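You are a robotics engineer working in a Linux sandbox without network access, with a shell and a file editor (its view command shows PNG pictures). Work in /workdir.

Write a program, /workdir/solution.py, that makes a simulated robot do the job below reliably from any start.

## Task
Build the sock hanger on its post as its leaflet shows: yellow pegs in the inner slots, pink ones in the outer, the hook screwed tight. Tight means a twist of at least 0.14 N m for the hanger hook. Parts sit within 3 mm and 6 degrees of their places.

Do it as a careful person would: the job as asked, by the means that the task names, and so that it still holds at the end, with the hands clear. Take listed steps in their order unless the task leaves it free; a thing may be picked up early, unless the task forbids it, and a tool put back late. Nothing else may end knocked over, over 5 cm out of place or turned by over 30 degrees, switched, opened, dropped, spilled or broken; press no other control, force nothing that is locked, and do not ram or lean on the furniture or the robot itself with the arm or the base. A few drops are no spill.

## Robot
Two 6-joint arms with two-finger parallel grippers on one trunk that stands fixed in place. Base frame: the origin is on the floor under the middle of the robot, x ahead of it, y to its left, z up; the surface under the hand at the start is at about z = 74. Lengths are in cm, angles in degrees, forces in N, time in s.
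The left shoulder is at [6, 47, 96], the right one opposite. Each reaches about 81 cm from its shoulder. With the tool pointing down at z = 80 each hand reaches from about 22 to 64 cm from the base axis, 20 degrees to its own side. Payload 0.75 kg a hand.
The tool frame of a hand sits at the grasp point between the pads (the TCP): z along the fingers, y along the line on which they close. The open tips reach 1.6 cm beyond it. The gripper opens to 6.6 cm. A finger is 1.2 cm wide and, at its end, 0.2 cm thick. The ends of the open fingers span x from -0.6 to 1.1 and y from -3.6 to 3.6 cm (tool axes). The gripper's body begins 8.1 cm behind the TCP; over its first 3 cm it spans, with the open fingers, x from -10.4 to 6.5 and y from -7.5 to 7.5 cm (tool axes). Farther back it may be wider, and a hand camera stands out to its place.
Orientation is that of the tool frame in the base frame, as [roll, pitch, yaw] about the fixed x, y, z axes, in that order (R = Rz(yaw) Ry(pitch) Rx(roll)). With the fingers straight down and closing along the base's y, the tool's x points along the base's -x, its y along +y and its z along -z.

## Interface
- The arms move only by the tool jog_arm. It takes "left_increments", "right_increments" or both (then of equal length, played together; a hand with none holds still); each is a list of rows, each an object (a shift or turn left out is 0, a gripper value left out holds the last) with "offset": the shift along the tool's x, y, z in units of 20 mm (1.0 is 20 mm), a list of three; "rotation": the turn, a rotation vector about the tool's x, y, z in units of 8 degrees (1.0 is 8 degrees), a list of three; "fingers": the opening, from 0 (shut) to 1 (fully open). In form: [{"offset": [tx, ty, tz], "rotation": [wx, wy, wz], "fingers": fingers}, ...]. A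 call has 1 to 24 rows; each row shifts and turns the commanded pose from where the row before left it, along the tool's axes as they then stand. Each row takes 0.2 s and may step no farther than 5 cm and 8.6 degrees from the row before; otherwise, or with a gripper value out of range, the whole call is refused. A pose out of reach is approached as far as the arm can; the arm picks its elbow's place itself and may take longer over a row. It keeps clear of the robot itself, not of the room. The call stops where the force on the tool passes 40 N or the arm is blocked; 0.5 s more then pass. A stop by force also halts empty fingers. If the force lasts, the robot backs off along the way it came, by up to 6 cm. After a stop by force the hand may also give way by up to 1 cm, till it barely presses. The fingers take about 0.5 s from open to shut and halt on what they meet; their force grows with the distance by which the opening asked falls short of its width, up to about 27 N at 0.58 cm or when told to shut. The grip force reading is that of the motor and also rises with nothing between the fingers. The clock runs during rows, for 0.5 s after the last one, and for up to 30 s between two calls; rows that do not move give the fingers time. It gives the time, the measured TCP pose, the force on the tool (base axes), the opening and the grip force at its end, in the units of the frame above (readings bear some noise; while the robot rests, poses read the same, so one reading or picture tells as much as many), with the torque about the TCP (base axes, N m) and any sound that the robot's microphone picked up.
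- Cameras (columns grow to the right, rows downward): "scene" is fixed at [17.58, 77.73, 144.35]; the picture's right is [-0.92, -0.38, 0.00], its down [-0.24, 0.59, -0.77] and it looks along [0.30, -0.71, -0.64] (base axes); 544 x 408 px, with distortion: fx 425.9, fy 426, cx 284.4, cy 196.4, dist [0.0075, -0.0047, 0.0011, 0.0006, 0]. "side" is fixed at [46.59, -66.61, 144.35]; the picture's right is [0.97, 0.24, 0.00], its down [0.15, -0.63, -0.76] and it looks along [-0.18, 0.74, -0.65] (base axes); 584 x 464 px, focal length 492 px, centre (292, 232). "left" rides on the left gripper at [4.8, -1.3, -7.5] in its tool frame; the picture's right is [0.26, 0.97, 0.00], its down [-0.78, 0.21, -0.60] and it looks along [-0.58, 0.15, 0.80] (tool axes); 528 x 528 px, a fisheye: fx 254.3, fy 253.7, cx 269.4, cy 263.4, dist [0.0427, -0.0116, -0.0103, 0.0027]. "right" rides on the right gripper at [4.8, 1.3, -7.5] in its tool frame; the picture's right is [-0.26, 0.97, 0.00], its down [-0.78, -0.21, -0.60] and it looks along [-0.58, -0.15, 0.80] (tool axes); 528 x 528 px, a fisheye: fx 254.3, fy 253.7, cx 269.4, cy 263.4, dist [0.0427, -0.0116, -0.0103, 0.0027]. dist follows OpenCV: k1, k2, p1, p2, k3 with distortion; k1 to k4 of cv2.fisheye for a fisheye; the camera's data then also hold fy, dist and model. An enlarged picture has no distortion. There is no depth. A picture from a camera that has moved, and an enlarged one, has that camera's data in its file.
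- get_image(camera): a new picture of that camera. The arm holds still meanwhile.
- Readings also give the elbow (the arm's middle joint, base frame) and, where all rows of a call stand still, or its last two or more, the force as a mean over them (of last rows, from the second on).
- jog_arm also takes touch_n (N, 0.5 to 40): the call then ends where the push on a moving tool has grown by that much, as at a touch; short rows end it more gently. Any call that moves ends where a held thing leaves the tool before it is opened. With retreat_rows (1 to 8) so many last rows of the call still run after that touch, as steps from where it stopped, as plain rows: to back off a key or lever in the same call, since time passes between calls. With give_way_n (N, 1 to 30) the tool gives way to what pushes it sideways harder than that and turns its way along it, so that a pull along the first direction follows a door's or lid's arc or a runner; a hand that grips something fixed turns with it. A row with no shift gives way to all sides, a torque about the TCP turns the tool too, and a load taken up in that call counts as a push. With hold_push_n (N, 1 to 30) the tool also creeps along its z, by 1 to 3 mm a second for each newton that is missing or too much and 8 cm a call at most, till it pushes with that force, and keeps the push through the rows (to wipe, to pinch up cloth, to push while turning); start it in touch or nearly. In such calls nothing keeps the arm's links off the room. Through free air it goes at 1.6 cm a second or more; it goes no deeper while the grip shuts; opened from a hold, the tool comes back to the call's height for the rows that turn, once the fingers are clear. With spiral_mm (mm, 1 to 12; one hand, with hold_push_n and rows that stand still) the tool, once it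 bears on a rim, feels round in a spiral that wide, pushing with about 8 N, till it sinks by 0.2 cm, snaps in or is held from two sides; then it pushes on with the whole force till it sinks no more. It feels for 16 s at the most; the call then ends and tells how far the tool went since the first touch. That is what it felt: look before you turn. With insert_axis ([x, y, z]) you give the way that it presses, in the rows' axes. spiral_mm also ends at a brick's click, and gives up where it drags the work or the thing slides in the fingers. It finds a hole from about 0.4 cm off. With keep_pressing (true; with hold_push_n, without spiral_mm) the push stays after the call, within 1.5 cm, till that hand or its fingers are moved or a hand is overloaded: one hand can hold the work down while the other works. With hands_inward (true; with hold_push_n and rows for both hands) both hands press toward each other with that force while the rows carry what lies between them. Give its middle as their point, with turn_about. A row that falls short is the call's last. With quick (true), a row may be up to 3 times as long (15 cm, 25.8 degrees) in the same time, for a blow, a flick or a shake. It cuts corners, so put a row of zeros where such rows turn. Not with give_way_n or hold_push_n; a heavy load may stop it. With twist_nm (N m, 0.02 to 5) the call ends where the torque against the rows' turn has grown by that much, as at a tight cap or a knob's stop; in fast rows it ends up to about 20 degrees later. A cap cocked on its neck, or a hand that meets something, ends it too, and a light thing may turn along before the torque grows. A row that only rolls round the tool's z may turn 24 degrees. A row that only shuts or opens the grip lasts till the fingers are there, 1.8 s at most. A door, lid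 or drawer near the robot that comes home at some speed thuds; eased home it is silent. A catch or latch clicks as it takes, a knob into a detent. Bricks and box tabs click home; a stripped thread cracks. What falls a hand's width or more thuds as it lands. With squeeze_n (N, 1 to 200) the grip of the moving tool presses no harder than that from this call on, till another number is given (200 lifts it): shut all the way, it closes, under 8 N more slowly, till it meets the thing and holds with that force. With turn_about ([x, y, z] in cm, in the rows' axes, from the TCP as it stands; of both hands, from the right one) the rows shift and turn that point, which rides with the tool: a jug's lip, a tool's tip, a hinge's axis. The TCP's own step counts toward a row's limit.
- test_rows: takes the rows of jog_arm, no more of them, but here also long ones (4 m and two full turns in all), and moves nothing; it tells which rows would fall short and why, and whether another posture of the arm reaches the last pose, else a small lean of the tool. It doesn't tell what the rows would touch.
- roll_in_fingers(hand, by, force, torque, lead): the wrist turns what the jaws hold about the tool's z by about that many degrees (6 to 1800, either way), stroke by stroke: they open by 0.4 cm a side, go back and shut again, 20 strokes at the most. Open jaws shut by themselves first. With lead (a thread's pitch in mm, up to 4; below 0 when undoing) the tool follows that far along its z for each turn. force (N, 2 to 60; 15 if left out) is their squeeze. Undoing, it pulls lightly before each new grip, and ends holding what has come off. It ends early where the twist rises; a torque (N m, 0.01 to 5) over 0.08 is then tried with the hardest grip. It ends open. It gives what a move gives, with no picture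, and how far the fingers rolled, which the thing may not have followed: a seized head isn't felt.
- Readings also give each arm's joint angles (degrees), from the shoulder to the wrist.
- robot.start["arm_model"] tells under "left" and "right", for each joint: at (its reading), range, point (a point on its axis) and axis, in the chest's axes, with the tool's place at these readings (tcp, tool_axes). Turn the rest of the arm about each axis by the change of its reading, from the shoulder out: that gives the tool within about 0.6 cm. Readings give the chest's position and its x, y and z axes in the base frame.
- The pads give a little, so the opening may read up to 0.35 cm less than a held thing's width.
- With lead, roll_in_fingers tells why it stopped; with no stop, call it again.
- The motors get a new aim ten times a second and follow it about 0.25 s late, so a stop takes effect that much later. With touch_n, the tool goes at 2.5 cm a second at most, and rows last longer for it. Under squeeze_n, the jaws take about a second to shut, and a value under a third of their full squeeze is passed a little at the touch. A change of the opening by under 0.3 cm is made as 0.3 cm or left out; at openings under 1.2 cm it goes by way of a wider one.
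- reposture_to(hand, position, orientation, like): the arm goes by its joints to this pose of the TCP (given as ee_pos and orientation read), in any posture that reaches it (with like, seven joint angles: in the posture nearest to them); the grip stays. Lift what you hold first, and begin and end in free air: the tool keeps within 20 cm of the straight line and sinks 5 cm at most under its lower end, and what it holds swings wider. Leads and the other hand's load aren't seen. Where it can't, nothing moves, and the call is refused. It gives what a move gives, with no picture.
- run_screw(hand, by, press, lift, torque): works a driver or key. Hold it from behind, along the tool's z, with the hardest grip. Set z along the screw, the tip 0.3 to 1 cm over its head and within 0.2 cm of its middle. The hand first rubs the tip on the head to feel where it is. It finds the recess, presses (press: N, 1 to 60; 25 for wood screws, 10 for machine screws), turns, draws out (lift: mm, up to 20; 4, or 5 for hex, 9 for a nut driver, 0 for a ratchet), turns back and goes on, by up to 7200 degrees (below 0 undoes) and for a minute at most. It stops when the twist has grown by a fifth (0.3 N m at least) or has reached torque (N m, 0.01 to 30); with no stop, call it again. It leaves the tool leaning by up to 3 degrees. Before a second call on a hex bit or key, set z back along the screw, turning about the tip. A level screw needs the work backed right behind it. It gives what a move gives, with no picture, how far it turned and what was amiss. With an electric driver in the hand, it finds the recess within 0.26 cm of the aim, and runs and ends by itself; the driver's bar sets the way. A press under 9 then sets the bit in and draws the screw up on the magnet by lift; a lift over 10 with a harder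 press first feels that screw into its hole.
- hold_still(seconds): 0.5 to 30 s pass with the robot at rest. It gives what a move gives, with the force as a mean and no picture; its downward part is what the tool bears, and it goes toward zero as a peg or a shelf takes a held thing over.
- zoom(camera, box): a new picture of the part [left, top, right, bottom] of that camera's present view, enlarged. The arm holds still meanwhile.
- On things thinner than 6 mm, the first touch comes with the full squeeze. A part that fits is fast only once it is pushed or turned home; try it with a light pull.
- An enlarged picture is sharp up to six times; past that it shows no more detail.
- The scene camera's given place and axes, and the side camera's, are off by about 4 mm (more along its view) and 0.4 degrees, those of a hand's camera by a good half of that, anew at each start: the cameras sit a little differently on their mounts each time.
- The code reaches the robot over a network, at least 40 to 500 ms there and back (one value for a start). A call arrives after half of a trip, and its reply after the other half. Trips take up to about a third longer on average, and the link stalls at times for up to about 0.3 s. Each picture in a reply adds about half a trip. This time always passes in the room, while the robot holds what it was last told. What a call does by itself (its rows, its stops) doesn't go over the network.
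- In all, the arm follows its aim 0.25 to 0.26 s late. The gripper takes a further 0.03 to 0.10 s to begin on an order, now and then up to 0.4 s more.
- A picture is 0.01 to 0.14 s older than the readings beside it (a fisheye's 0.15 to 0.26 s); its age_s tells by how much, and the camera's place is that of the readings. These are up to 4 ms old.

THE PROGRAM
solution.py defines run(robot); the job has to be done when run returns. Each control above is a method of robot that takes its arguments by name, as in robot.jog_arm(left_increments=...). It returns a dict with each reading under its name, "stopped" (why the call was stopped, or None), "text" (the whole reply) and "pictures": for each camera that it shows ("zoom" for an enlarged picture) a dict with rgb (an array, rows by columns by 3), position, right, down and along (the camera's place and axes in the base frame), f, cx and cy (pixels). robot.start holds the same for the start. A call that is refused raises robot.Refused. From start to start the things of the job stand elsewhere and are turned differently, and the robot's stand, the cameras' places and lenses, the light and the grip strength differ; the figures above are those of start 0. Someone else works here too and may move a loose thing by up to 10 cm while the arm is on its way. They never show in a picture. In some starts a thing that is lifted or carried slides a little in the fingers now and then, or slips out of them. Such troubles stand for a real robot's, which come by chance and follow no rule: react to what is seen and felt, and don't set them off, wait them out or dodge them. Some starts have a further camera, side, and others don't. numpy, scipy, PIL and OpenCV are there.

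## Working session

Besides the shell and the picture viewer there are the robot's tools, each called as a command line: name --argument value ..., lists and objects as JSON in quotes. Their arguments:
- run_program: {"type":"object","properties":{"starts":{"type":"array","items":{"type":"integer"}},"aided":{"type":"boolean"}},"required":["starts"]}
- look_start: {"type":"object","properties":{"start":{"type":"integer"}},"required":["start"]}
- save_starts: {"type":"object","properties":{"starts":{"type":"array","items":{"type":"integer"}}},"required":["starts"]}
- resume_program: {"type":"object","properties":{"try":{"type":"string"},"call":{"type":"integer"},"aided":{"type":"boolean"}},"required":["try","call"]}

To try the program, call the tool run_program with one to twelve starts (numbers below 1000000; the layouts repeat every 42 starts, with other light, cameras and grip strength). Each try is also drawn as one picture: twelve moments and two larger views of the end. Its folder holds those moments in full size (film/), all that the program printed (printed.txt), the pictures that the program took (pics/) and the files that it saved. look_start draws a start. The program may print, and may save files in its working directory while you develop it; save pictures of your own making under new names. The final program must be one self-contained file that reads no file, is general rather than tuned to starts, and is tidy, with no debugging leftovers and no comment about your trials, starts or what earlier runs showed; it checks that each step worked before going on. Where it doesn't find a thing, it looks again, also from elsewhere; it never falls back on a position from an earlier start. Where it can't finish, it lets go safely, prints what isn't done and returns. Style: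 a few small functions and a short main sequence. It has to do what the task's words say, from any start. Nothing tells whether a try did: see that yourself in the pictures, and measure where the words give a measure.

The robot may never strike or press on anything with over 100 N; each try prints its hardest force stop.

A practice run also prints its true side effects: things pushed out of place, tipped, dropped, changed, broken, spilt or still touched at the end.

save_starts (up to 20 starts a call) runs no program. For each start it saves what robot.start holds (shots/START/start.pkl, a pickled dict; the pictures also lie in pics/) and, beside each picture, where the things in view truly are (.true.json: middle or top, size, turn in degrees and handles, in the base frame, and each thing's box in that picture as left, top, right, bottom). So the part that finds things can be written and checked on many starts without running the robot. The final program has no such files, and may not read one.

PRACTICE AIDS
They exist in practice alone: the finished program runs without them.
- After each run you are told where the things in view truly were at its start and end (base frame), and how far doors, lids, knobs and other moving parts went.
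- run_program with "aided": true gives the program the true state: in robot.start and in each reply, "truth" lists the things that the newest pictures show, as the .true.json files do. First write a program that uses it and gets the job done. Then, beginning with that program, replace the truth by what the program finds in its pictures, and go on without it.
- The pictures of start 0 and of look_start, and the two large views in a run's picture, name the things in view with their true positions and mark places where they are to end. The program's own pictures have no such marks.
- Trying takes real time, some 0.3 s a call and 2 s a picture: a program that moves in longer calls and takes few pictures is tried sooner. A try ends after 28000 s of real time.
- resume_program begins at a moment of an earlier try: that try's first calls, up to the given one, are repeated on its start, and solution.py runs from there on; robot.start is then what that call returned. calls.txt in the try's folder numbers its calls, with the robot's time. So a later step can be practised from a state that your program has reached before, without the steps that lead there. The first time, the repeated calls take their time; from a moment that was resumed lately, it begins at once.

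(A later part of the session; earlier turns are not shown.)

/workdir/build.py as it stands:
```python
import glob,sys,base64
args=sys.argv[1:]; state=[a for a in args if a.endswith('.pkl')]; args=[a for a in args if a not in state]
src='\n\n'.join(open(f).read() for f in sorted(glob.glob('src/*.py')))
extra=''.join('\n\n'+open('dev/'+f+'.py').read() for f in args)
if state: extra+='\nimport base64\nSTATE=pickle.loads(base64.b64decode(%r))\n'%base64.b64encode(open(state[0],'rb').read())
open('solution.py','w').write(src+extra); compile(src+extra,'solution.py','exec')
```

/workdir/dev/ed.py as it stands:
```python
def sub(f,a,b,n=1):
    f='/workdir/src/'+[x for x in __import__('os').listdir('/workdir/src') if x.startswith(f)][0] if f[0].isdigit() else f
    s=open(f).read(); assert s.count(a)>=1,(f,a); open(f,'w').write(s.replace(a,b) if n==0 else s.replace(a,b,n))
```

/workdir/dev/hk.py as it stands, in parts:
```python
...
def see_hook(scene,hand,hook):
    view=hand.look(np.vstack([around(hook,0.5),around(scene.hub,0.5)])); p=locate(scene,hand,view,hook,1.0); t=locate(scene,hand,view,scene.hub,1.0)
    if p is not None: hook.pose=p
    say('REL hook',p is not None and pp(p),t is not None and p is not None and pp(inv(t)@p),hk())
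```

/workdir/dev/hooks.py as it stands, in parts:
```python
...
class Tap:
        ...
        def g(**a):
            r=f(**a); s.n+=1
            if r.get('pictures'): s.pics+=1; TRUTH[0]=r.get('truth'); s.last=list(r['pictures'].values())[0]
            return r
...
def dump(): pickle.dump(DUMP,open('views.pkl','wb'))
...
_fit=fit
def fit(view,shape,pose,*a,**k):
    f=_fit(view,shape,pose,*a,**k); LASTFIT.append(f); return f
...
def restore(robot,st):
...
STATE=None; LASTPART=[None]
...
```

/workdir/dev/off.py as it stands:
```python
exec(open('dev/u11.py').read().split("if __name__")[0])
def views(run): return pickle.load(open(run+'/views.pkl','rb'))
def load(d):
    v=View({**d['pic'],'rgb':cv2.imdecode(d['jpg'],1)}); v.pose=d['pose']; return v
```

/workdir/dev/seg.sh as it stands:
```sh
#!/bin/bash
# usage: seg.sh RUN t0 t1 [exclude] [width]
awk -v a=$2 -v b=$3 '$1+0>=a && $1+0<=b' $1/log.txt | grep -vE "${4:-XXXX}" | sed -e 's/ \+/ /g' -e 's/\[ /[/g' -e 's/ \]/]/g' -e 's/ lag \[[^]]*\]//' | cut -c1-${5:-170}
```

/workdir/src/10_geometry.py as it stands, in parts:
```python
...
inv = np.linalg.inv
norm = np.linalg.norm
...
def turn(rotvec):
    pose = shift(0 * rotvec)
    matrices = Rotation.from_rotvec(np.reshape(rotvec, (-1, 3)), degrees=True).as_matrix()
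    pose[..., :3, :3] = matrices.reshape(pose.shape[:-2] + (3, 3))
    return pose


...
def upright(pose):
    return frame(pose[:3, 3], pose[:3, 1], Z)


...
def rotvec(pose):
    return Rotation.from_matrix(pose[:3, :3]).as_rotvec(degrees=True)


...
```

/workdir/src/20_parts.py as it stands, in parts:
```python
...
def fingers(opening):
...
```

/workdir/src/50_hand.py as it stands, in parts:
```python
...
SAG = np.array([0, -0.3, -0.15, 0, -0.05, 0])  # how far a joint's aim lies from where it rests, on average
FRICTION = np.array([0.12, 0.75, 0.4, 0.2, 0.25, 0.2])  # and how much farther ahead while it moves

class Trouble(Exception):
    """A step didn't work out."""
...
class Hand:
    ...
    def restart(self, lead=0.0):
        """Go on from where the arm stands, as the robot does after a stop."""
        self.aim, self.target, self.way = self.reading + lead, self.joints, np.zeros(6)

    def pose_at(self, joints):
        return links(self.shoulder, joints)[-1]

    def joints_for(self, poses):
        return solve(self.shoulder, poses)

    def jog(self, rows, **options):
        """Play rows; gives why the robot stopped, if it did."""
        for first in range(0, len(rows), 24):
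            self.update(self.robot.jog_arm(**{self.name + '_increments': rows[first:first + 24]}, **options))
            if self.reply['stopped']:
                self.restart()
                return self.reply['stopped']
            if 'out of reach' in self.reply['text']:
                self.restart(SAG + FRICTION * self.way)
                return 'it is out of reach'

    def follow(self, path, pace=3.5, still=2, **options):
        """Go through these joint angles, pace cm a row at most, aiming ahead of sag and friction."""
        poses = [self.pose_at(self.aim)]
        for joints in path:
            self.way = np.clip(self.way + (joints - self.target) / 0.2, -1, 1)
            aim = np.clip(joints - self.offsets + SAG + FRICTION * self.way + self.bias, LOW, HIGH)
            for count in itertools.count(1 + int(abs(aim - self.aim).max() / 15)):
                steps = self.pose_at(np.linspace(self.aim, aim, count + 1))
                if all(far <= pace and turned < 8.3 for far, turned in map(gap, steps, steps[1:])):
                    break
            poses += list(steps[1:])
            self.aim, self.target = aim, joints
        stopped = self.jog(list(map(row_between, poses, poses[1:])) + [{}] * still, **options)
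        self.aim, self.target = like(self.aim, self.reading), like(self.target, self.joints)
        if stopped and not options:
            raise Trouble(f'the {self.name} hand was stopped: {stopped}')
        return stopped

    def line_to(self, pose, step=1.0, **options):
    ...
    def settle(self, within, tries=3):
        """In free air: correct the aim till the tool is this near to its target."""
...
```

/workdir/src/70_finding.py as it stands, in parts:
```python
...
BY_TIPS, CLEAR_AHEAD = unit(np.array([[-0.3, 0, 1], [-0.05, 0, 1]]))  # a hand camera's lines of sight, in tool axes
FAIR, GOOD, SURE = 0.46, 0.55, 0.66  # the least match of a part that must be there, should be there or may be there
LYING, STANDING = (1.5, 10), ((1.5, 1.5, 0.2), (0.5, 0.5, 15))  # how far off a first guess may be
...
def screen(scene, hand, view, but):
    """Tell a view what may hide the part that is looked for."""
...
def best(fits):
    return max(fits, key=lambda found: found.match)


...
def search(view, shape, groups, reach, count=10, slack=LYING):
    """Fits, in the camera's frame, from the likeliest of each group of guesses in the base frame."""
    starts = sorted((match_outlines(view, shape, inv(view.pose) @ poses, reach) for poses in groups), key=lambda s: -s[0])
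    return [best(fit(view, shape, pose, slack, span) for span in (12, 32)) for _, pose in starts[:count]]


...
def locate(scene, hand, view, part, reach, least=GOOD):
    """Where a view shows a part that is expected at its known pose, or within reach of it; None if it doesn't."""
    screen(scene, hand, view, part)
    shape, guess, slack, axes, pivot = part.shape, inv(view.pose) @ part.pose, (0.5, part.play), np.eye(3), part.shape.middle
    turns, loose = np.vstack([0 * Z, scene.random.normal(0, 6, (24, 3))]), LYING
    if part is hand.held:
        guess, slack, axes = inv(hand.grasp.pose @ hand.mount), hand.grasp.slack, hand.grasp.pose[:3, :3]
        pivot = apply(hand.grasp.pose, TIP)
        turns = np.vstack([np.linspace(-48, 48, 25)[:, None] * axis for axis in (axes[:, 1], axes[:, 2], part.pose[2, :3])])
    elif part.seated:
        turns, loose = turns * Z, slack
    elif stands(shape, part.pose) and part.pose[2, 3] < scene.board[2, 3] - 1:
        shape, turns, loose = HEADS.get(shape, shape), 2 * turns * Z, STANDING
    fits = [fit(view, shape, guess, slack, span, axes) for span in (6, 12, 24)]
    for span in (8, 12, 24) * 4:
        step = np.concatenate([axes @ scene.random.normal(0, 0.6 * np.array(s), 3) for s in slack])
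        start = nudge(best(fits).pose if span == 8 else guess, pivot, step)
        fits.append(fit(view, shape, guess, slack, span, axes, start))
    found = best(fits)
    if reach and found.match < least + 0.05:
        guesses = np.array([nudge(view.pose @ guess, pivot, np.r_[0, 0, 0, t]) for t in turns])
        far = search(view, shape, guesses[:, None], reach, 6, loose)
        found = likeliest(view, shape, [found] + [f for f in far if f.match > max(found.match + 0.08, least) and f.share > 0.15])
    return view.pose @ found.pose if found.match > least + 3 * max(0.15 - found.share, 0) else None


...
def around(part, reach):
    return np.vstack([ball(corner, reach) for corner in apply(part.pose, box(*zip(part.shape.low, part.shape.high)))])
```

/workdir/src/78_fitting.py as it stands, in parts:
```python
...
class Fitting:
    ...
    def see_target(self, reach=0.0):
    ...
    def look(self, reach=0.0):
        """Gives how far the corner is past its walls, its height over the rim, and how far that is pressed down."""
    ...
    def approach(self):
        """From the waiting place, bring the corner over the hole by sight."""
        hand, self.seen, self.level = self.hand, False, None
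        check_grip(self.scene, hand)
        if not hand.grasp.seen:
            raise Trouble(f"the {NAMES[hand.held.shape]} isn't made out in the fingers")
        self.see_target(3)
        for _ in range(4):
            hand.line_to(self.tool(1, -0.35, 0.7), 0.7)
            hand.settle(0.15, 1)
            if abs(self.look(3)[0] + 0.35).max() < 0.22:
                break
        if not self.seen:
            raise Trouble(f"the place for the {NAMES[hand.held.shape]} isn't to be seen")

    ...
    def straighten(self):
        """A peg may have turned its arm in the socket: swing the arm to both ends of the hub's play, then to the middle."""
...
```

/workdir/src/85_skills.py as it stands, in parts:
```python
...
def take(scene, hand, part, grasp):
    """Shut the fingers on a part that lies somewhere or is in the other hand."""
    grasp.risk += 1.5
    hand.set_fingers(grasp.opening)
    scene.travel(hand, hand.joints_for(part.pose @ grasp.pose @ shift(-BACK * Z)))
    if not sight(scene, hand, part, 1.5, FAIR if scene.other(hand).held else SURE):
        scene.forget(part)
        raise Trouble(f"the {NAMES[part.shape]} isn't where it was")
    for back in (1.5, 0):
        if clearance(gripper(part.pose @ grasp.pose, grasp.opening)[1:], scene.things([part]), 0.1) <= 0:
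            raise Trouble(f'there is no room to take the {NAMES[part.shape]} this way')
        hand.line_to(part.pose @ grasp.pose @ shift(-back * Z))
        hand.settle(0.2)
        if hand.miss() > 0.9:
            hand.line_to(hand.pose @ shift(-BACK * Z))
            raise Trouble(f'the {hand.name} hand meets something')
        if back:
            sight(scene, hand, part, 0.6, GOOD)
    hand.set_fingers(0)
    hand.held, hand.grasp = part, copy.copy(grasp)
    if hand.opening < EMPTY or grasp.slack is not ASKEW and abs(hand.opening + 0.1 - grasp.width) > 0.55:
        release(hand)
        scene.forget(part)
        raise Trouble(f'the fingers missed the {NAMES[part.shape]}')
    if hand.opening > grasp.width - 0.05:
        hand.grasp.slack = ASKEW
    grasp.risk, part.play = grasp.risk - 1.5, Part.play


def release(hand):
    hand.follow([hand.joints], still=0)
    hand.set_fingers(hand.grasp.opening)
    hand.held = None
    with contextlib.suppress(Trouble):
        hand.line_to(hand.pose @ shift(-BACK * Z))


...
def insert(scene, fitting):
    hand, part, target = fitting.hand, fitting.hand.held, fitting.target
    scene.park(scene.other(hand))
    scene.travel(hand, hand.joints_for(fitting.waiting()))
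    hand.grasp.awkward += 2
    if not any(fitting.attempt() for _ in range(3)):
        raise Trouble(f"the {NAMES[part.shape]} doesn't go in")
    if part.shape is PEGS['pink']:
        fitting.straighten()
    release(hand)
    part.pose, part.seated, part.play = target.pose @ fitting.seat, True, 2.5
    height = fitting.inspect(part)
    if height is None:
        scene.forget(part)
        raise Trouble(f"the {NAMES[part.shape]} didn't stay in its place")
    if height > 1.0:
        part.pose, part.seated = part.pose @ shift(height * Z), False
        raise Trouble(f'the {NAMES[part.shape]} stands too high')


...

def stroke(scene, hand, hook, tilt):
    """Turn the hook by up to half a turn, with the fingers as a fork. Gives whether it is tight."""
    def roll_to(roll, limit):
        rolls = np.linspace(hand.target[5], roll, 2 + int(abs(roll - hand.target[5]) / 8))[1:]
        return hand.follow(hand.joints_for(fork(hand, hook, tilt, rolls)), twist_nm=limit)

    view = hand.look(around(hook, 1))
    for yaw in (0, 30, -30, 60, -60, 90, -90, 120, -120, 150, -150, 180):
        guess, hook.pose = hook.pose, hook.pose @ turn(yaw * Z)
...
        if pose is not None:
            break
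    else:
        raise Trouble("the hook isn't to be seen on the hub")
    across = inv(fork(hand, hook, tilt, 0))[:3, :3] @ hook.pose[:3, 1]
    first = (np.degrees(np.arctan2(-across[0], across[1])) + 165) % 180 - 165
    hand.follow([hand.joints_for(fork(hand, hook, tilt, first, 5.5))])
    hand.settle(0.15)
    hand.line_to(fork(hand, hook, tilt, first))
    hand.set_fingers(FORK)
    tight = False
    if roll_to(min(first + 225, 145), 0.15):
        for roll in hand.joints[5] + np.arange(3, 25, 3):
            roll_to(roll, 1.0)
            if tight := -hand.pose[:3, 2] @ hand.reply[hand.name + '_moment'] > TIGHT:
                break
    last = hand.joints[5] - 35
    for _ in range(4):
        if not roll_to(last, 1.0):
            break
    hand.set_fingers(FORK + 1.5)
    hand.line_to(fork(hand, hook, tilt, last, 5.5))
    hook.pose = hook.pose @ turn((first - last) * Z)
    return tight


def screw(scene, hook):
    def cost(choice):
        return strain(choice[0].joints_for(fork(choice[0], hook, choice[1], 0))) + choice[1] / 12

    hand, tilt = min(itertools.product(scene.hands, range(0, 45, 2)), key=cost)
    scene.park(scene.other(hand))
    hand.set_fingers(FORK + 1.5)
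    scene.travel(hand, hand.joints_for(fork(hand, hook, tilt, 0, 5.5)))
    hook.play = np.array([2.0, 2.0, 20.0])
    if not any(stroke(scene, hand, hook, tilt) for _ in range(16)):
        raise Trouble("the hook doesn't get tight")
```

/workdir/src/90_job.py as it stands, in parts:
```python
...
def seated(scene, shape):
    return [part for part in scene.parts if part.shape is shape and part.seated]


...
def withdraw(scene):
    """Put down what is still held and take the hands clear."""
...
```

```bash
cd /workdir; cat > /tmp/e7.py <<'EOF'
exec(open('/workdir/dev/ed.py').read())
sub('85','''    view = hand.look(around(hook, 1))
    for yaw in (0, 30, -30, 60, -60, 90, -90, 120, -120, 150, -150, 180):
        guess, hook.pose = hook.pose, hook.pose @ turn(yaw * Z)
        pose = locate(scene, hand, view, hook, 0, SURE)
        hook.pose = guess if pose is None else upright(pose)
        if pose is not None:
            break
    else:
        raise Trouble("the hook isn't to be seen on the hub")
''','''    see_hook(scene, hand, hook)
''')
sub('85','''def stroke(''','''def see_hook(scene, hand, hook):
    """See how the hook is turned on the hub."""
    view = hand.look(around(hook, 1))
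    screen(scene, hand, view, hook)
    guesses = inv(view.pose) @ hook.pose @ turn(np.arange(0, 360, 20)[:, None] * Z)
    found = best(fit(view, HOOK, guess, (0.5, (2, 2, 20)), span) for guess in guesses for span in (16, 32, 48))
    if found.match < FAIR:
        raise Trouble("the hook isn't to be seen on the hub")
    hook.pose = upright(view.pose @ found.pose)


def stroke(''')
sub('85','''    hook.play = np.array([2.0, 2.0, 20.0])
''','')
sub('85','''    hook.pose = hook.pose @ turn((first - last) * Z)
''','''    hook.pose = hook.pose @ turn((first - last) * Z)
''')
sub('85','''1.5, FAIR if scene.other(hand).held else SURE)''','''1.5, SURE if part.shape is ARM and not scene.other(hand).held else FAIR)''')
sub('70','FAIR, GOOD, SURE = 0.46,','FAIR, GOOD, SURE = 0.43,')
sub('70','if reach and found.match < least + 0.05:','if reach and found.match < SURE:')
sub('78','''            for _ in range(4):
                seen = self.see_target()
                off = aim - rotvec(inv(self.target.pose @ self.seat) @ self.goal)[2]
                if not seen or off * np.sign(aim or off) < 0.6:
                    break
                hub = self.scene.hub.pose
                hand.line_to(hub @ turn(np.clip(off, -5, 5) * Z) @ inv(hub) @ hand.pose_at(hand.target), 0.3)
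''','''            for _ in range(4):
                seen = self.see_target()
                off = aim - rotvec(inv(self.target.pose @ self.seat) @ self.goal)[2]
                swing = self.scene.hub.pose @ turn(np.clip(off, -5, 5) * Z) @ inv(self.scene.hub.pose)
                tool = swing @ hand.pose_at(hand.target)
                if not seen or off * np.sign(aim or off) < 0.6 or hand.joints_for(tool)[2] < 22:
                    break
                hand.line_to(tool, 0.3)
''')
sub('85','''        fitting.straighten()
''','''        with contextlib.suppress(Trouble):
            fitting.straighten()
''')
sub('78','''        hand, self.seen, self.level = self.hand, False, None
''','''        hand, self.seen, self.level = self.hand, False, None
        hand.settle(0.4, 2)
''')
sub('50','''    def pose_at(self, joints):''','''    def lead(self, joints):
        """How far ahead of these joint angles the aim has to be, against sag and friction."""
        reach = norm((self.pose_at(joints)[:3, 3] - self.shoulder)[:2])
        return SAG + DROOP * (reach - 44) + FRICTION * self.way

    def pose_at(self, joints):''')
sub('50','self.restart(SAG + FRICTION * self.way)','self.restart(self.lead(self.joints))')
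sub('50','joints - self.offsets + SAG + FRICTION * self.way + self.bias','joints - self.offsets + self.lead(joints) + self.bias')
sub('50','''FRICTION = np''','''DROOP = np.array([0, -0.033, 0, 0, 0, 0])  # how that changes with each cm of reach
FRICTION = np''')
sub('50',', pace cm a row at most, aiming ahead of sag and friction.',', pace cm a row at most.')
EOF
python /tmp/e7.py; cat > dev/y9.py <<'EOF'
# see_hook on the recorded stroke views
exec(open('dev/off.py').read())
import re
say=lambda *a:None
for run in sorted(glob.glob(sys.argv[1])):
    ids=[]
    for l in open(run+'/log.txt'):
        if m:=re.search(r'LOOK (\d+)',l): vid=int(m[1])
        if 'STEP stroke' in l: ids.append(vid)
    if not ids: continue
    D=views(run); out=[]; t0=time.time()
    for i in ids:
        d=D[i]; v=load(d); prev=d['fits'][0][4]; old=max(d['fits'],key=lambda f:f[2])
        v.screens=[(fingers(round(d['opening'],1)),inv(d['mount']),0.06)]
        fs=[_fit(v,HOOK,g,(0.5,(2,2,20)),s) for g in prev@turn(np.arange(7,360,20)[:,None]*Z) for s in (16,32,48)]
        f=best(fs); rel=lambda f:(rotvec(inv(old[1])@f.pose)[2]+90)%180-90
        other=max((g.match for g in fs if abs(rel(g))>15),default=0)
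        out.append('%.2f/%.2f(%.2f) %.0f %.1f'%(f.match,old[2],other,rel(f),norm(f.pose[:3,3]-old[1][:3,3])))
    print(run[5:],' | '.join(out),'%.1fs'%((time.time()-t0)/len(ids)),flush=True)
EOF
(python dev/y9.py 'runs/038*' > /tmp/a.txt & python dev/y9.py 'runs/039*' > /tmp/b.txt; wait); cat /tmp/a.txt /tmp/b.txt
```

```text
038_start13 0.70/0.70(0.54) 0 0.0 | 0.69/0.69(0.58) 0 0.0 | 0.68/0.68(0.57) 0 0.0 | 0.69/0.69(0.57) 0 0.0 | 0.67/0.67(0.57) 0 0.0 | 0.68/0.68(0.56) -0 0.0 | 0.67/0.67(0.56) 0 0.0 1.9s
038_start14 0.72/0.72(0.56) -0 0.0 | 0.68/0.69(0.57) 0 0.0 | 0.68/0.68(0.56) -0 0.0 | 0.61/0.69(0.56) 2 0.0 | 0.69/0.68(0.58) 0 0.0 | 0.68/0.70(0.56) 0 0.0 | 0.69/0.68(0.58) 0 0.0 | 0.71/0.73(0.58) 0 0.0 2.0s
038_start15 0.71/0.73(0.45) 0 0.0 | 0.68/0.68(0.57) -0 0.0 | 0.69/0.69(0.59) 0 0.0 | 0.67/0.68(0.57) 0 0.0 | 0.67/0.67(0.57) 0 0.0 | 0.67/0.67(0.55) -0 0.0 | 0.67/0.67(0.56) 0 0.0 1.8s
038_start16 0.78/0.71(0.61) -0 0.0 | 0.74/0.69(0.57) 0 0.0 | 0.77/0.73(0.59) 0 0.0 | 0.75/0.67(0.58) 0 0.0 | 0.76/0.72(0.59) 0 0.0 | 0.75/0.67(0.58) 0 0.0 | 0.77/0.73(0.59) 0 0.0 2.3s
038_start18 0.71/0.71(0.58) -0 0.0 | 0.68/0.69(0.57) -0 0.0 | 0.70/0.70(0.58) -0 0.0 | 0.71/0.71(0.58) -0 0.0 | 0.70/0.70(0.59) -0 0.0 | 0.69/0.69(0.56) -0 0.0 | 0.67/0.66(0.56) -0 0.0 2.5s
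038_start22 0.70/0.70(0.58) 0 0.0 | 0.68/0.68(0.59) 0 0.0 | 0.70/0.72(0.59) -0 0.0 | 0.71/0.71(0.59) -0 0.0 | 0.73/0.73(0.61) -0 0.0 | 0.74/0.73(0.62) -0 0.0 | 0.75/0.74(0.61) 0 0.0 2.2s
038_start35 0.72/0.67(0.57) 0 0.0 | 0.70/0.67(0.58) -0 0.0 | 0.69/0.67(0.58) -0 0.0 | 0.69/0.67(0.59) 0 0.0 | 0.71/0.68(0.58) 0 0.0 | 0.70/0.68(0.58) -0 0.0 | 0.72/0.69(0.59) 0 0.0 2.1s
038_start42 0.68/0.68(0.53) 0 0.0 | 0.70/0.69(0.57) -0 0.0 | 0.71/0.71(0.59) 0 0.0 | 0.67/0.67(0.59) 0 0.0 | 0.67/0.67(0.59) 0 0.0 | 0.69/0.69(0.59) 0 0.0 | 0.71/0.71(0.59) -0 0.0 2.0s
039_start19 0.72/0.72(0.55) -0 0.0 | 0.70/0.69(0.59) -0 0.0 | 0.67/0.67(0.57) 0 0.0 | 0.69/0.69(0.60) -0 0.0 | 0.68/0.68(0.58) -0 0.0 | 0.66/0.67(0.56) 0 0.0 | 0.64/0.64(0.52) -0 0.0 | 0.71/0.72(0.54) 0 0.0 1.9s
039_start20 0.78/0.78(0.57) -0 0.0 | 0.69/0.69(0.56) -0 0.0 | 0.74/0.74(0.57) 0 0.0 | 0.73/0.74(0.57) 0 0.0 | 0.73/0.74(0.56) 0 0.0 | 0.72/0.73(0.57) -0 0.0 | 0.73/0.74(0.56) -0 0.0 2.1s
039_start23 0.72/0.71(0.53) 0 0.0 | 0.64/0.64(0.53) -0 0.0 | 0.68/0.68(0.56) 0 0.0 | 0.66/0.66(0.55) -0 0.0 | 0.64/0.65(0.55) 0 0.0 | 0.68/0.68(0.55) -0 0.0 | 0.66/0.66(0.58) 0 0.0 | 0.67/0.67(0.55) -0 0.0 | 0.68/0.68(0.56) 0 0.0 2.1s
039_start25 0.80/0.80(0.60) 0 0.0 | 0.74/0.74(0.57) 0 0.0 | 0.76/0.77(0.56) 0 0.0 | 0.73/0.73(0.58) -0 0.0 | 0.76/0.77(0.58) -0 0.0 | 0.74/0.75(0.54) -0 0.0 | 0.77/0.78(0.60) 0 0.0 2.2s
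039_start27 0.70/0.70(0.54) -0 0.0 | 0.70/0.71(0.57) 0 0.0 | 0.71/0.72(0.59) 0 0.0 | 0.71/0.71(0.60) -0 0.0 | 0.71/0.71(0.59) 0 0.0 | 0.71/0.71(0.60) -0 0.0 | 0.72/0.72(0.58) -0 0.0 2.1s
039_start55 0.69/0.69(0.57) 0 0.0 | 0.71/0.71(0.60) 0 0.0 | 0.70/0.70(0.60) 0 0.0 | 0.69/0.70(0.58) 0 0.0 | 0.67/0.66(0.57) -0 0.0 | 0.69/0.69(0.56) 0 0.0 | 0.67/0.67(0.55) 0 0.0 | 0.67/0.67(0.55) -0 0.0 2.1s
039_start56 0.73/0.73(0.56) -0 0.0 | 0.67/0.67(0.53) 0 0.0 | 0.65/0.66(0.54) 0 0.0 | 0.64/0.64(0.52) -0 0.0 | 0.71/0.70(0.57) 0 0.0 | 0.62/0.62(0.51) 0 0.0 | 0.72/0.72(0.57) 0 0.0 | 0.71/0.72(0.58) -0 0.0 | 0.69/0.69(0.57) 0 0.0 | 0.71/0.71(0.57) 0 0.0 2.2s
039_start57 0.56/0.56(0.48) -0 0.0 | 0.54/0.54(0.49) 0 0.0 | 0.56/0.55(0.49) 0 0.0 | 0.55/0.55(0.48) 0 0.0 | 0.56/0.56(0.49) 0 0.0 | 0.55/0.55(0.49) 0 0.0 | 0.56/0.57(0.49) -0 0.0 | 0.55/0.56(0.48) -0 0.0 2.0s
039_start64 0.73/0.74(0.56) -0 0.0 | 0.73/0.72(0.58) -0 0.0 | 0.70/0.70(0.57) 0 0.0 | 0.72/0.72(0.57) -0 0.0 | 0.69/0.69(0.57) 0 0.0 | 0.70/0.70(0.57) -0 0.0 | 0.70/0.70(0.57) -0 0.0 2.0s
039_start80 0.73/0.73(0.56) -0 0.0 | 0.73/0.72(0.61) -0 0.0 | 0.73/0.73(0.60) -0 0.0 | 0.72/0.72(0.60) 0 0.0 | 0.73/0.73(0.60) -0 0.0 | 0.72/0.72(0.59) 0 0.0 | 0.66/0.66(0.56) -0 0.0 | 0.67/0.67(0.55) -0 0.0 1.9s
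```

```bash
cd /workdir; ls runs/039_start56/state_* | sort -t_ -k3 -n | tail -2; cat > dev/x21.py <<'EOF'
def run(robot):
    robot=Tap(robot); scene,_=restore(robot,STATE)
    try:
        hook,=seated(scene,HOOK); h=scene.hands[1]
        screw(scene,hook)
        h.look(); withdraw(scene)
    except Exception as e: say(traceback.format_exc()); print('EXC',repr(e)[:80])
    finally: dump()
EOF
S=$(ls runs/039_start56/state_* | sort -t_ -k3 -n | tail -1); python build.py hooks x21 $S; echo $S; dev/seg.sh runs/039_start56 975 1010 "LOOK|locate" 200 | tail -22
```

```text
runs/039_start56/state_852.pkl
runs/039_start56/state_933.pkl
runs/039_start56/state_933.pkl
 981.7 l 26 q [-38. 44. 35. -0. 96. -87.] p [50.42 12.02 99.53] err [-0.02 0.02 0.23] F [-4.9, 4.7, -2.3] [-0.05, -0.06, -0.05] w 4.51 
 983.2 l 3 q [-38. 44. 37. -0. 94. -87.] p [50.39 12.08 98.64] err [-0.05 0.08 -0.66] F [4.7, -4.3, 0.3] [0.0, 0.12, -0.01] w 4.51 
 984.8 l 3 q [-38. 43. 36. -0. 95. -87.] p [50.41 12.08 99.47] err [-0.02 0.08 0.17] F [8.5, -6.5, 1.7] [0.07, 0.12, 0.02] w 4.51 
 986.3 l 3 q [-38. 43. 36. -0. 95. -87.] p [50.41 12.09 99.46] err [-0.02 0.09 0.16] F [1.0, -0.8, 0.6] [0.01, -0.02, -0.03] w 4.51 
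 988.9 l 8 q [-38. 43. 47. 0. 84. -87.] p [50.88 11.8 94.22] err [-0.01 0.16 0.39] F [1.4, -1.4, 1.6] [0.07, 0.06, 0.02] w 4.51 
 990.2 l 1 q [-38. 43. 46. 0. 85. -87.] p [50.81 11.87 93.9] err [-0.07 0.24 0.07] F [-5.1, 4.3, -2.0] [-0.09, -0.07, -0.03] w 3.01 
 998.4 l 31 {'twist_nm': 0.15} q [-39. 43. 47. 0. 84. 137.] p [50.25 11.22 93.91] err [-0.09 -0.14 0.11] F [6.3, -6.7, 0.5] [0.06, 0.1, 0.03] w 3.04 
 998.4 TEXT ['left_mean force: [5.17, -5.13, -0.24]', 'right_mean force: [0.19, 0.15, 0.14]', "left joints allow a turn about the tool's z of: [40.0, -310.0]"]
1000.8 l 7 {'twist_nm': 1.0} q [-39. 43. 46. 0. 85. 101.] p [50.44 11.24 94.17] err [0.03 0.06 0.35] F [-6.0, 5.2, -1.9] [-0.04, -0.14, -0.01] w 3.01 
1000.8 TEXT ['left_mean force: [-6.29, 5.21, -1.62]', 'right_mean force: [-0.24, 0.08, 0.22]', "left joints allow a turn about the tool's z of: [70.0, -270.0]"]
1002.0 l 1 q [-39. 43. 46. 0. 85. 101.] p [50.46 11.22 94.23] err [0.05 0.04 0.41] F [-1.6, 1.6, 0.3] [0.04, -0.05, 0.01] w 4.51 
1004.6 l 8 q [-39. 43. 36. 0. 95. 101.] p [49.94 11.58 99.54] err [-0.03 0.04 0.25] F [-5.6, 5.1, -3.0] [-0.08, -0.09, 0.03] w 4.51 
1004.6 STEP stroke False cpu 0.5
```

resume_program --try "runs/039_start56" --call 933 --aided true

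```text
start 56: the program ran to its end; ended at 1818 s after 20 calls; force stops 0; side effects: none; picture: runs/040_start56/film.png
truly, at the start (base frame, cm): hanger arm middle [56.4, 20.4, 75.5], turned -71.0 degrees; hanger arm middle [52.0, 39.8, 75.5], turned -1.0 degrees; hanger arm middle [59.8, 52.2, 75.1], turned 83.0 degrees; hanger arm middle [37.9, 32.9, 76.0], turned 35.0 degrees; yellow peg middle [57.7, -10.0, 79.0], turned -90.0 degrees; yellow peg middle [57.7, -20.0, 79.0], turned -90.0 degrees; yellow peg middle [49.7, -25.0, 79.0], turned -90.0 degrees; yellow peg middle [49.7, -15.0, 79.0], turned -90.0 degrees; pink peg middle [57.7, -15.0, 79.0], turned -90.0 degrees; pink peg middle [57.7, -25.0, 79.0], turned -90.0 degrees; pink peg middle [49.7, -10.0, 79.0], turned -90.0 degrees; pink peg middle [49.7, -20.0, 79.0], turned -90.0 degrees; hanger hook middle [43.3, -17.5, 77.5], turned -21.0 degrees; hanger hub middle [50.2, 11.0, 83.4], turned -45.0 degrees; sock hanger board middle [50.7, 11.0, 77.8], turned -90.0 degrees
truly, at the end (base frame, cm): hanger arm middle [56.3, 5.5, 84.0], turned -47.0 degrees; hanger arm middle [56.7, 17.1, 84.0], turned 43.0 degrees; hanger arm middle [44.8, 5.8, 84.0], turned -136.0 degrees; hanger arm middle [45.1, 17.5, 84.0], turned 133.0 degrees; yellow peg middle [45.4, 17.3, 83.2], turned -49.0 degrees; yellow peg middle [56.1, 5.7, 83.2], turned -44.0 degrees; yellow peg middle [56.4, 16.8, 83.2], turned 43.0 degrees; yellow peg middle [45.1, 6.1, 83.2], turned -137.0 degrees; pink peg middle [60.4, 20.5, 83.2], turned 43.0 degrees; pink peg middle [41.6, 21.2, 83.2], turned -46.0 degrees; pink peg middle [41.1, 2.4, 83.2], turned -136.0 degrees; pink peg middle [59.6, 1.8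, 83.2], turned -46.0 degrees; hanger hook middle [50.7, 11.5, 90.6], turned -145.0 degrees; hanger hub middle [50.7, 11.5, 83.4], turned -47.0 degrees
```

```bash
cd /workdir; dev/seg.sh runs/040_start56 0 9999 "LOOK|TEXT" 200 | tail -22; echo; grep -E "twist_nm|STEP stroke" runs/039_start56/log.txt | sed -e 's/ \+/ /g' -e 's/ lag \[[^]]*\]//' | cut -c1-220 | tail -12
```

```text
1775.9 l 1 q [-16. 23. 105. -87. 24. -75.] p [56.77 24.19 90.9] err [0.01 -0.12 0.34] F [-0.1, -0.2, -0.2] [0.01, 0.01, -0.02] w 4.48 
1778.2 l 6 q [-14. 3. 111. -63. 44. -65.] p [47.17 23.69 101.77] err [-0.21 -0. 0.55] F [3.3, -1.5, -0.5] [-0.03, -0.04, 0.09] w 4.48 
1783.3 l 21 q [-39. 44. 33. -0. 96. 1.] p [50.33 11.51 99.98] err [-0.16 -0.04 0.72] F [-6.9, 6.3, -2.5] [-0.11, -0.08, 0.0] w 4.48 
1789.9 l 12 q [-38. 43. 37. -0. 94. -77.] p [50.54 12.15 99.59] err [-0.09 -0.05 0.4] F [7.9, -7.0, 1.9] [0.13, 0.07, -0.01] w 4.48 
1791.4 l 3 q [-38. 43. 36. -0. 95. -78.] p [50.5 12.17 99.9] err [-0.13 -0.03 0.72] F [-4.7, 4.5, -1.6] [-0.06, -0.09, -0.02] w 4.48 
1792.9 l 3 q [-38. 44. 35. 0. 95. -78.] p [50.68 12.22 99.35] err [0.04 0.03 0.17] F [-5.9, 5.4, -2.5] [-0.09, -0.07, 0.02] w 4.48 
1794.4 l 3 q [-38. 44. 35. 0. 95. -78.] p [50.69 12.23 99.36] err [0.05 0.04 0.18] F [0.0, 0.6, 0.5] [-0.01, 0.02, 0.01] w 4.48 
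1797.0 l 8 q [-38. 44. 46. -0. 84. -78.] p [51.15 12. 93.73] err [0.06 0.16 0.02] F [1.8, -2.2, 2.1] [0.11, 0.06, -0.01] w 4.48 
1798.3 l 1 q [-38. 44. 47. 0. 84. -78.] p [51.09 12.02 93.65] err [0. 0.18 -0.06] F [-4.0, 3.9, -0.9] [-0.03, -0.11, -0.01] w 2.98 
1801.2 l 31 {'twist_nm': 0.15} q [-38. 44. 44. -0. 85. -28.] p [51.21 11.76 93.92] err [0. 0. 0.] F [2.3, -2.8, 0.3] [0.07, 0.09, -0.02] w 3.01 stopped in row 10 (left hand): the torque grew by the am
1802.7 l 3 {'twist_nm': 1.0} q [-38. 44. 44. -0. 85. -25.] p [51.31 11.64 93.89] err [0.16 0.09 0.15] F [4.0, -3.2, 3.8] [0.12, 0.08, 0.1] w 3.04 
1804.2 l 3 {'twist_nm': 1.0} q [-38. 44. 45. 0. 85. -24.] p [51.27 11.59 93.89] err [0.12 0.06 0.15] F [-2.8, 1.6, 0.5] [-0.1, 0.08, 0.32] w 3.14 
1805.8 l 3 {'twist_nm': 1.0} q [-38. 44. 45. 0. 85. -22.] p [51.22 11.56 93.88] err [0.08 0.05 0.14] F [-1.1, 0.3, 1.6] [-0.07, 0.11, 0.54] w 3.2 
1807.7 l 7 {'twist_nm': 1.0} q [-38. 44. 46. 0. 84. -38.] p [51.11 11.71 93.18] err [0. 0. 0.] F [2.7, -3.0, 1.4] [0.03, 0.08, -0.02] w 2.98 stopped in row 3 (left hand): the held thing left the tool;
1809.7 l 5 {'twist_nm': 1.0} q [-38. 44. 45. -0. 85. -57.] p [51.02 11.65 93.46] err [-0.12 -0.09 -0.27] F [8.0, -6.4, 0.3] [0.08, 0.12, -0.02] w 2.98 
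1811.0 l 1 q [-38. 44. 46. -0. 85. -57.] p [50.99 11.75 93.47] err [-0.15 0.01 -0.26] F [-1.1, 1.9, -2.6] [-0.06, -0.14, -0.04] w 4.48 
1813.5 l 8 q [-38. 44. 35. -0. 95. -58.] p [50.66 12.02 99.08] err [-0.03 -0.07 -0.12] F [-6.6, 5.3, -2.2] [-0.11, -0.07, 0.0] w 4.48 
1813.5 STEP stroke True cpu 2.8
1813.5 STEP screw None cpu 2.9
1817.5 l 12 q [-19. -18. 100. -1. 95. 0.] p [31.52 37.74 110.51] err [-0.03 0.04 -0.06] F [3.8, -1.3, 1.6] [0.04, 0.01, 0.01] w 4.48 

 973.5 STEP stroke False cpu 0.5
 998.4 l 31 {'twist_nm': 0.15} q [-39. 43. 47. 0. 84. 137.] p [50.25 11.22 93.91] err [-0.09 -0.14 0.11] F [6.3, -6.7, 0.5] [0.06, 0.1, 0.03] w 3.04 
1000.8 l 7 {'twist_nm': 1.0} q [-39. 43. 46. 0. 85. 101.] p [50.44 11.24 94.17] err [0.03 0.06 0.35] F [-6.0, 5.2, -1.9] [-0.04, -0.14, -0.01] w 3.01 
1004.6 STEP stroke False cpu 0.5
1021.1 l 32 {'twist_nm': 0.15} q [-38. 44. 44. 0. 85. -35.] p [51.11 11.53 94.13] err [0. 0. 0.] F [-0.4, -0.1, 0.1] [-0.05, 0.01, 0.01] w 3.01 stopped in row 11 (left hand): the torque grew by the amount asked; the comm
1022.6 l 3 {'twist_nm': 1.0} q [-38. 44. 45. -1. 85. -31.] p [50.93 11.29 93.92] err [-0.08 -0.08 0.13] F [3.5, -2.4, 2.0] [0.07, 0.02, 0.03] w 3.01 
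1024.2 l 3 {'twist_nm': 1.0} q [-38. 44. 44. -1. 85. -29.] p [50.87 11.35 93.97] err [-0.14 -0. 0.18] F [0.9, 0.3, 0.0] [0.14, 0.1, 0.11] w 3.07 
1025.8 l 3 {'twist_nm': 1.0} q [-38. 44. 45. -1. 85. -27.] p [50.88 11.32 93.96] err [-0.12 -0.01 0.17] F [-3.2, 1.4, 0.6] [-0.04, 0.06, 0.3] w 3.14 
1027.3 l 3 {'twist_nm': 1.0} q [-38. 44. 45. -1. 85. -25.] p [50.84 11.27 93.95] err [-0.16 -0.04 0.16] F [-4.3, 2.7, -0.5] [-0.09, -0.01, 0.44] w 3.14 
1029.1 l 7 {'twist_nm': 1.0} q [-38. 44. 45. -1. 85. -40.] p [50.91 11.36 93.74] err [0. 0. 0.] F [-1.1, -0.4, 0.3] [-0.02, -0.07, -0.01] w 3.01 stopped in row 3 (left hand): the held thing left the tool; the commanded p
1031.0 l 5 {'twist_nm': 1.0} q [-38. 44. 45. -1. 85. -59.] p [50.97 11.49 94.18] err [-0.02 -0.04 0.41] F [6.4, -5.7, -0.3] [-0.01, 0.01, -0.02] w 3.01 
1034.9 STEP stroke True cpu 0.5
```

```bash
cd /workdir; python build.py hooks x18
```

```text
(no output)
```

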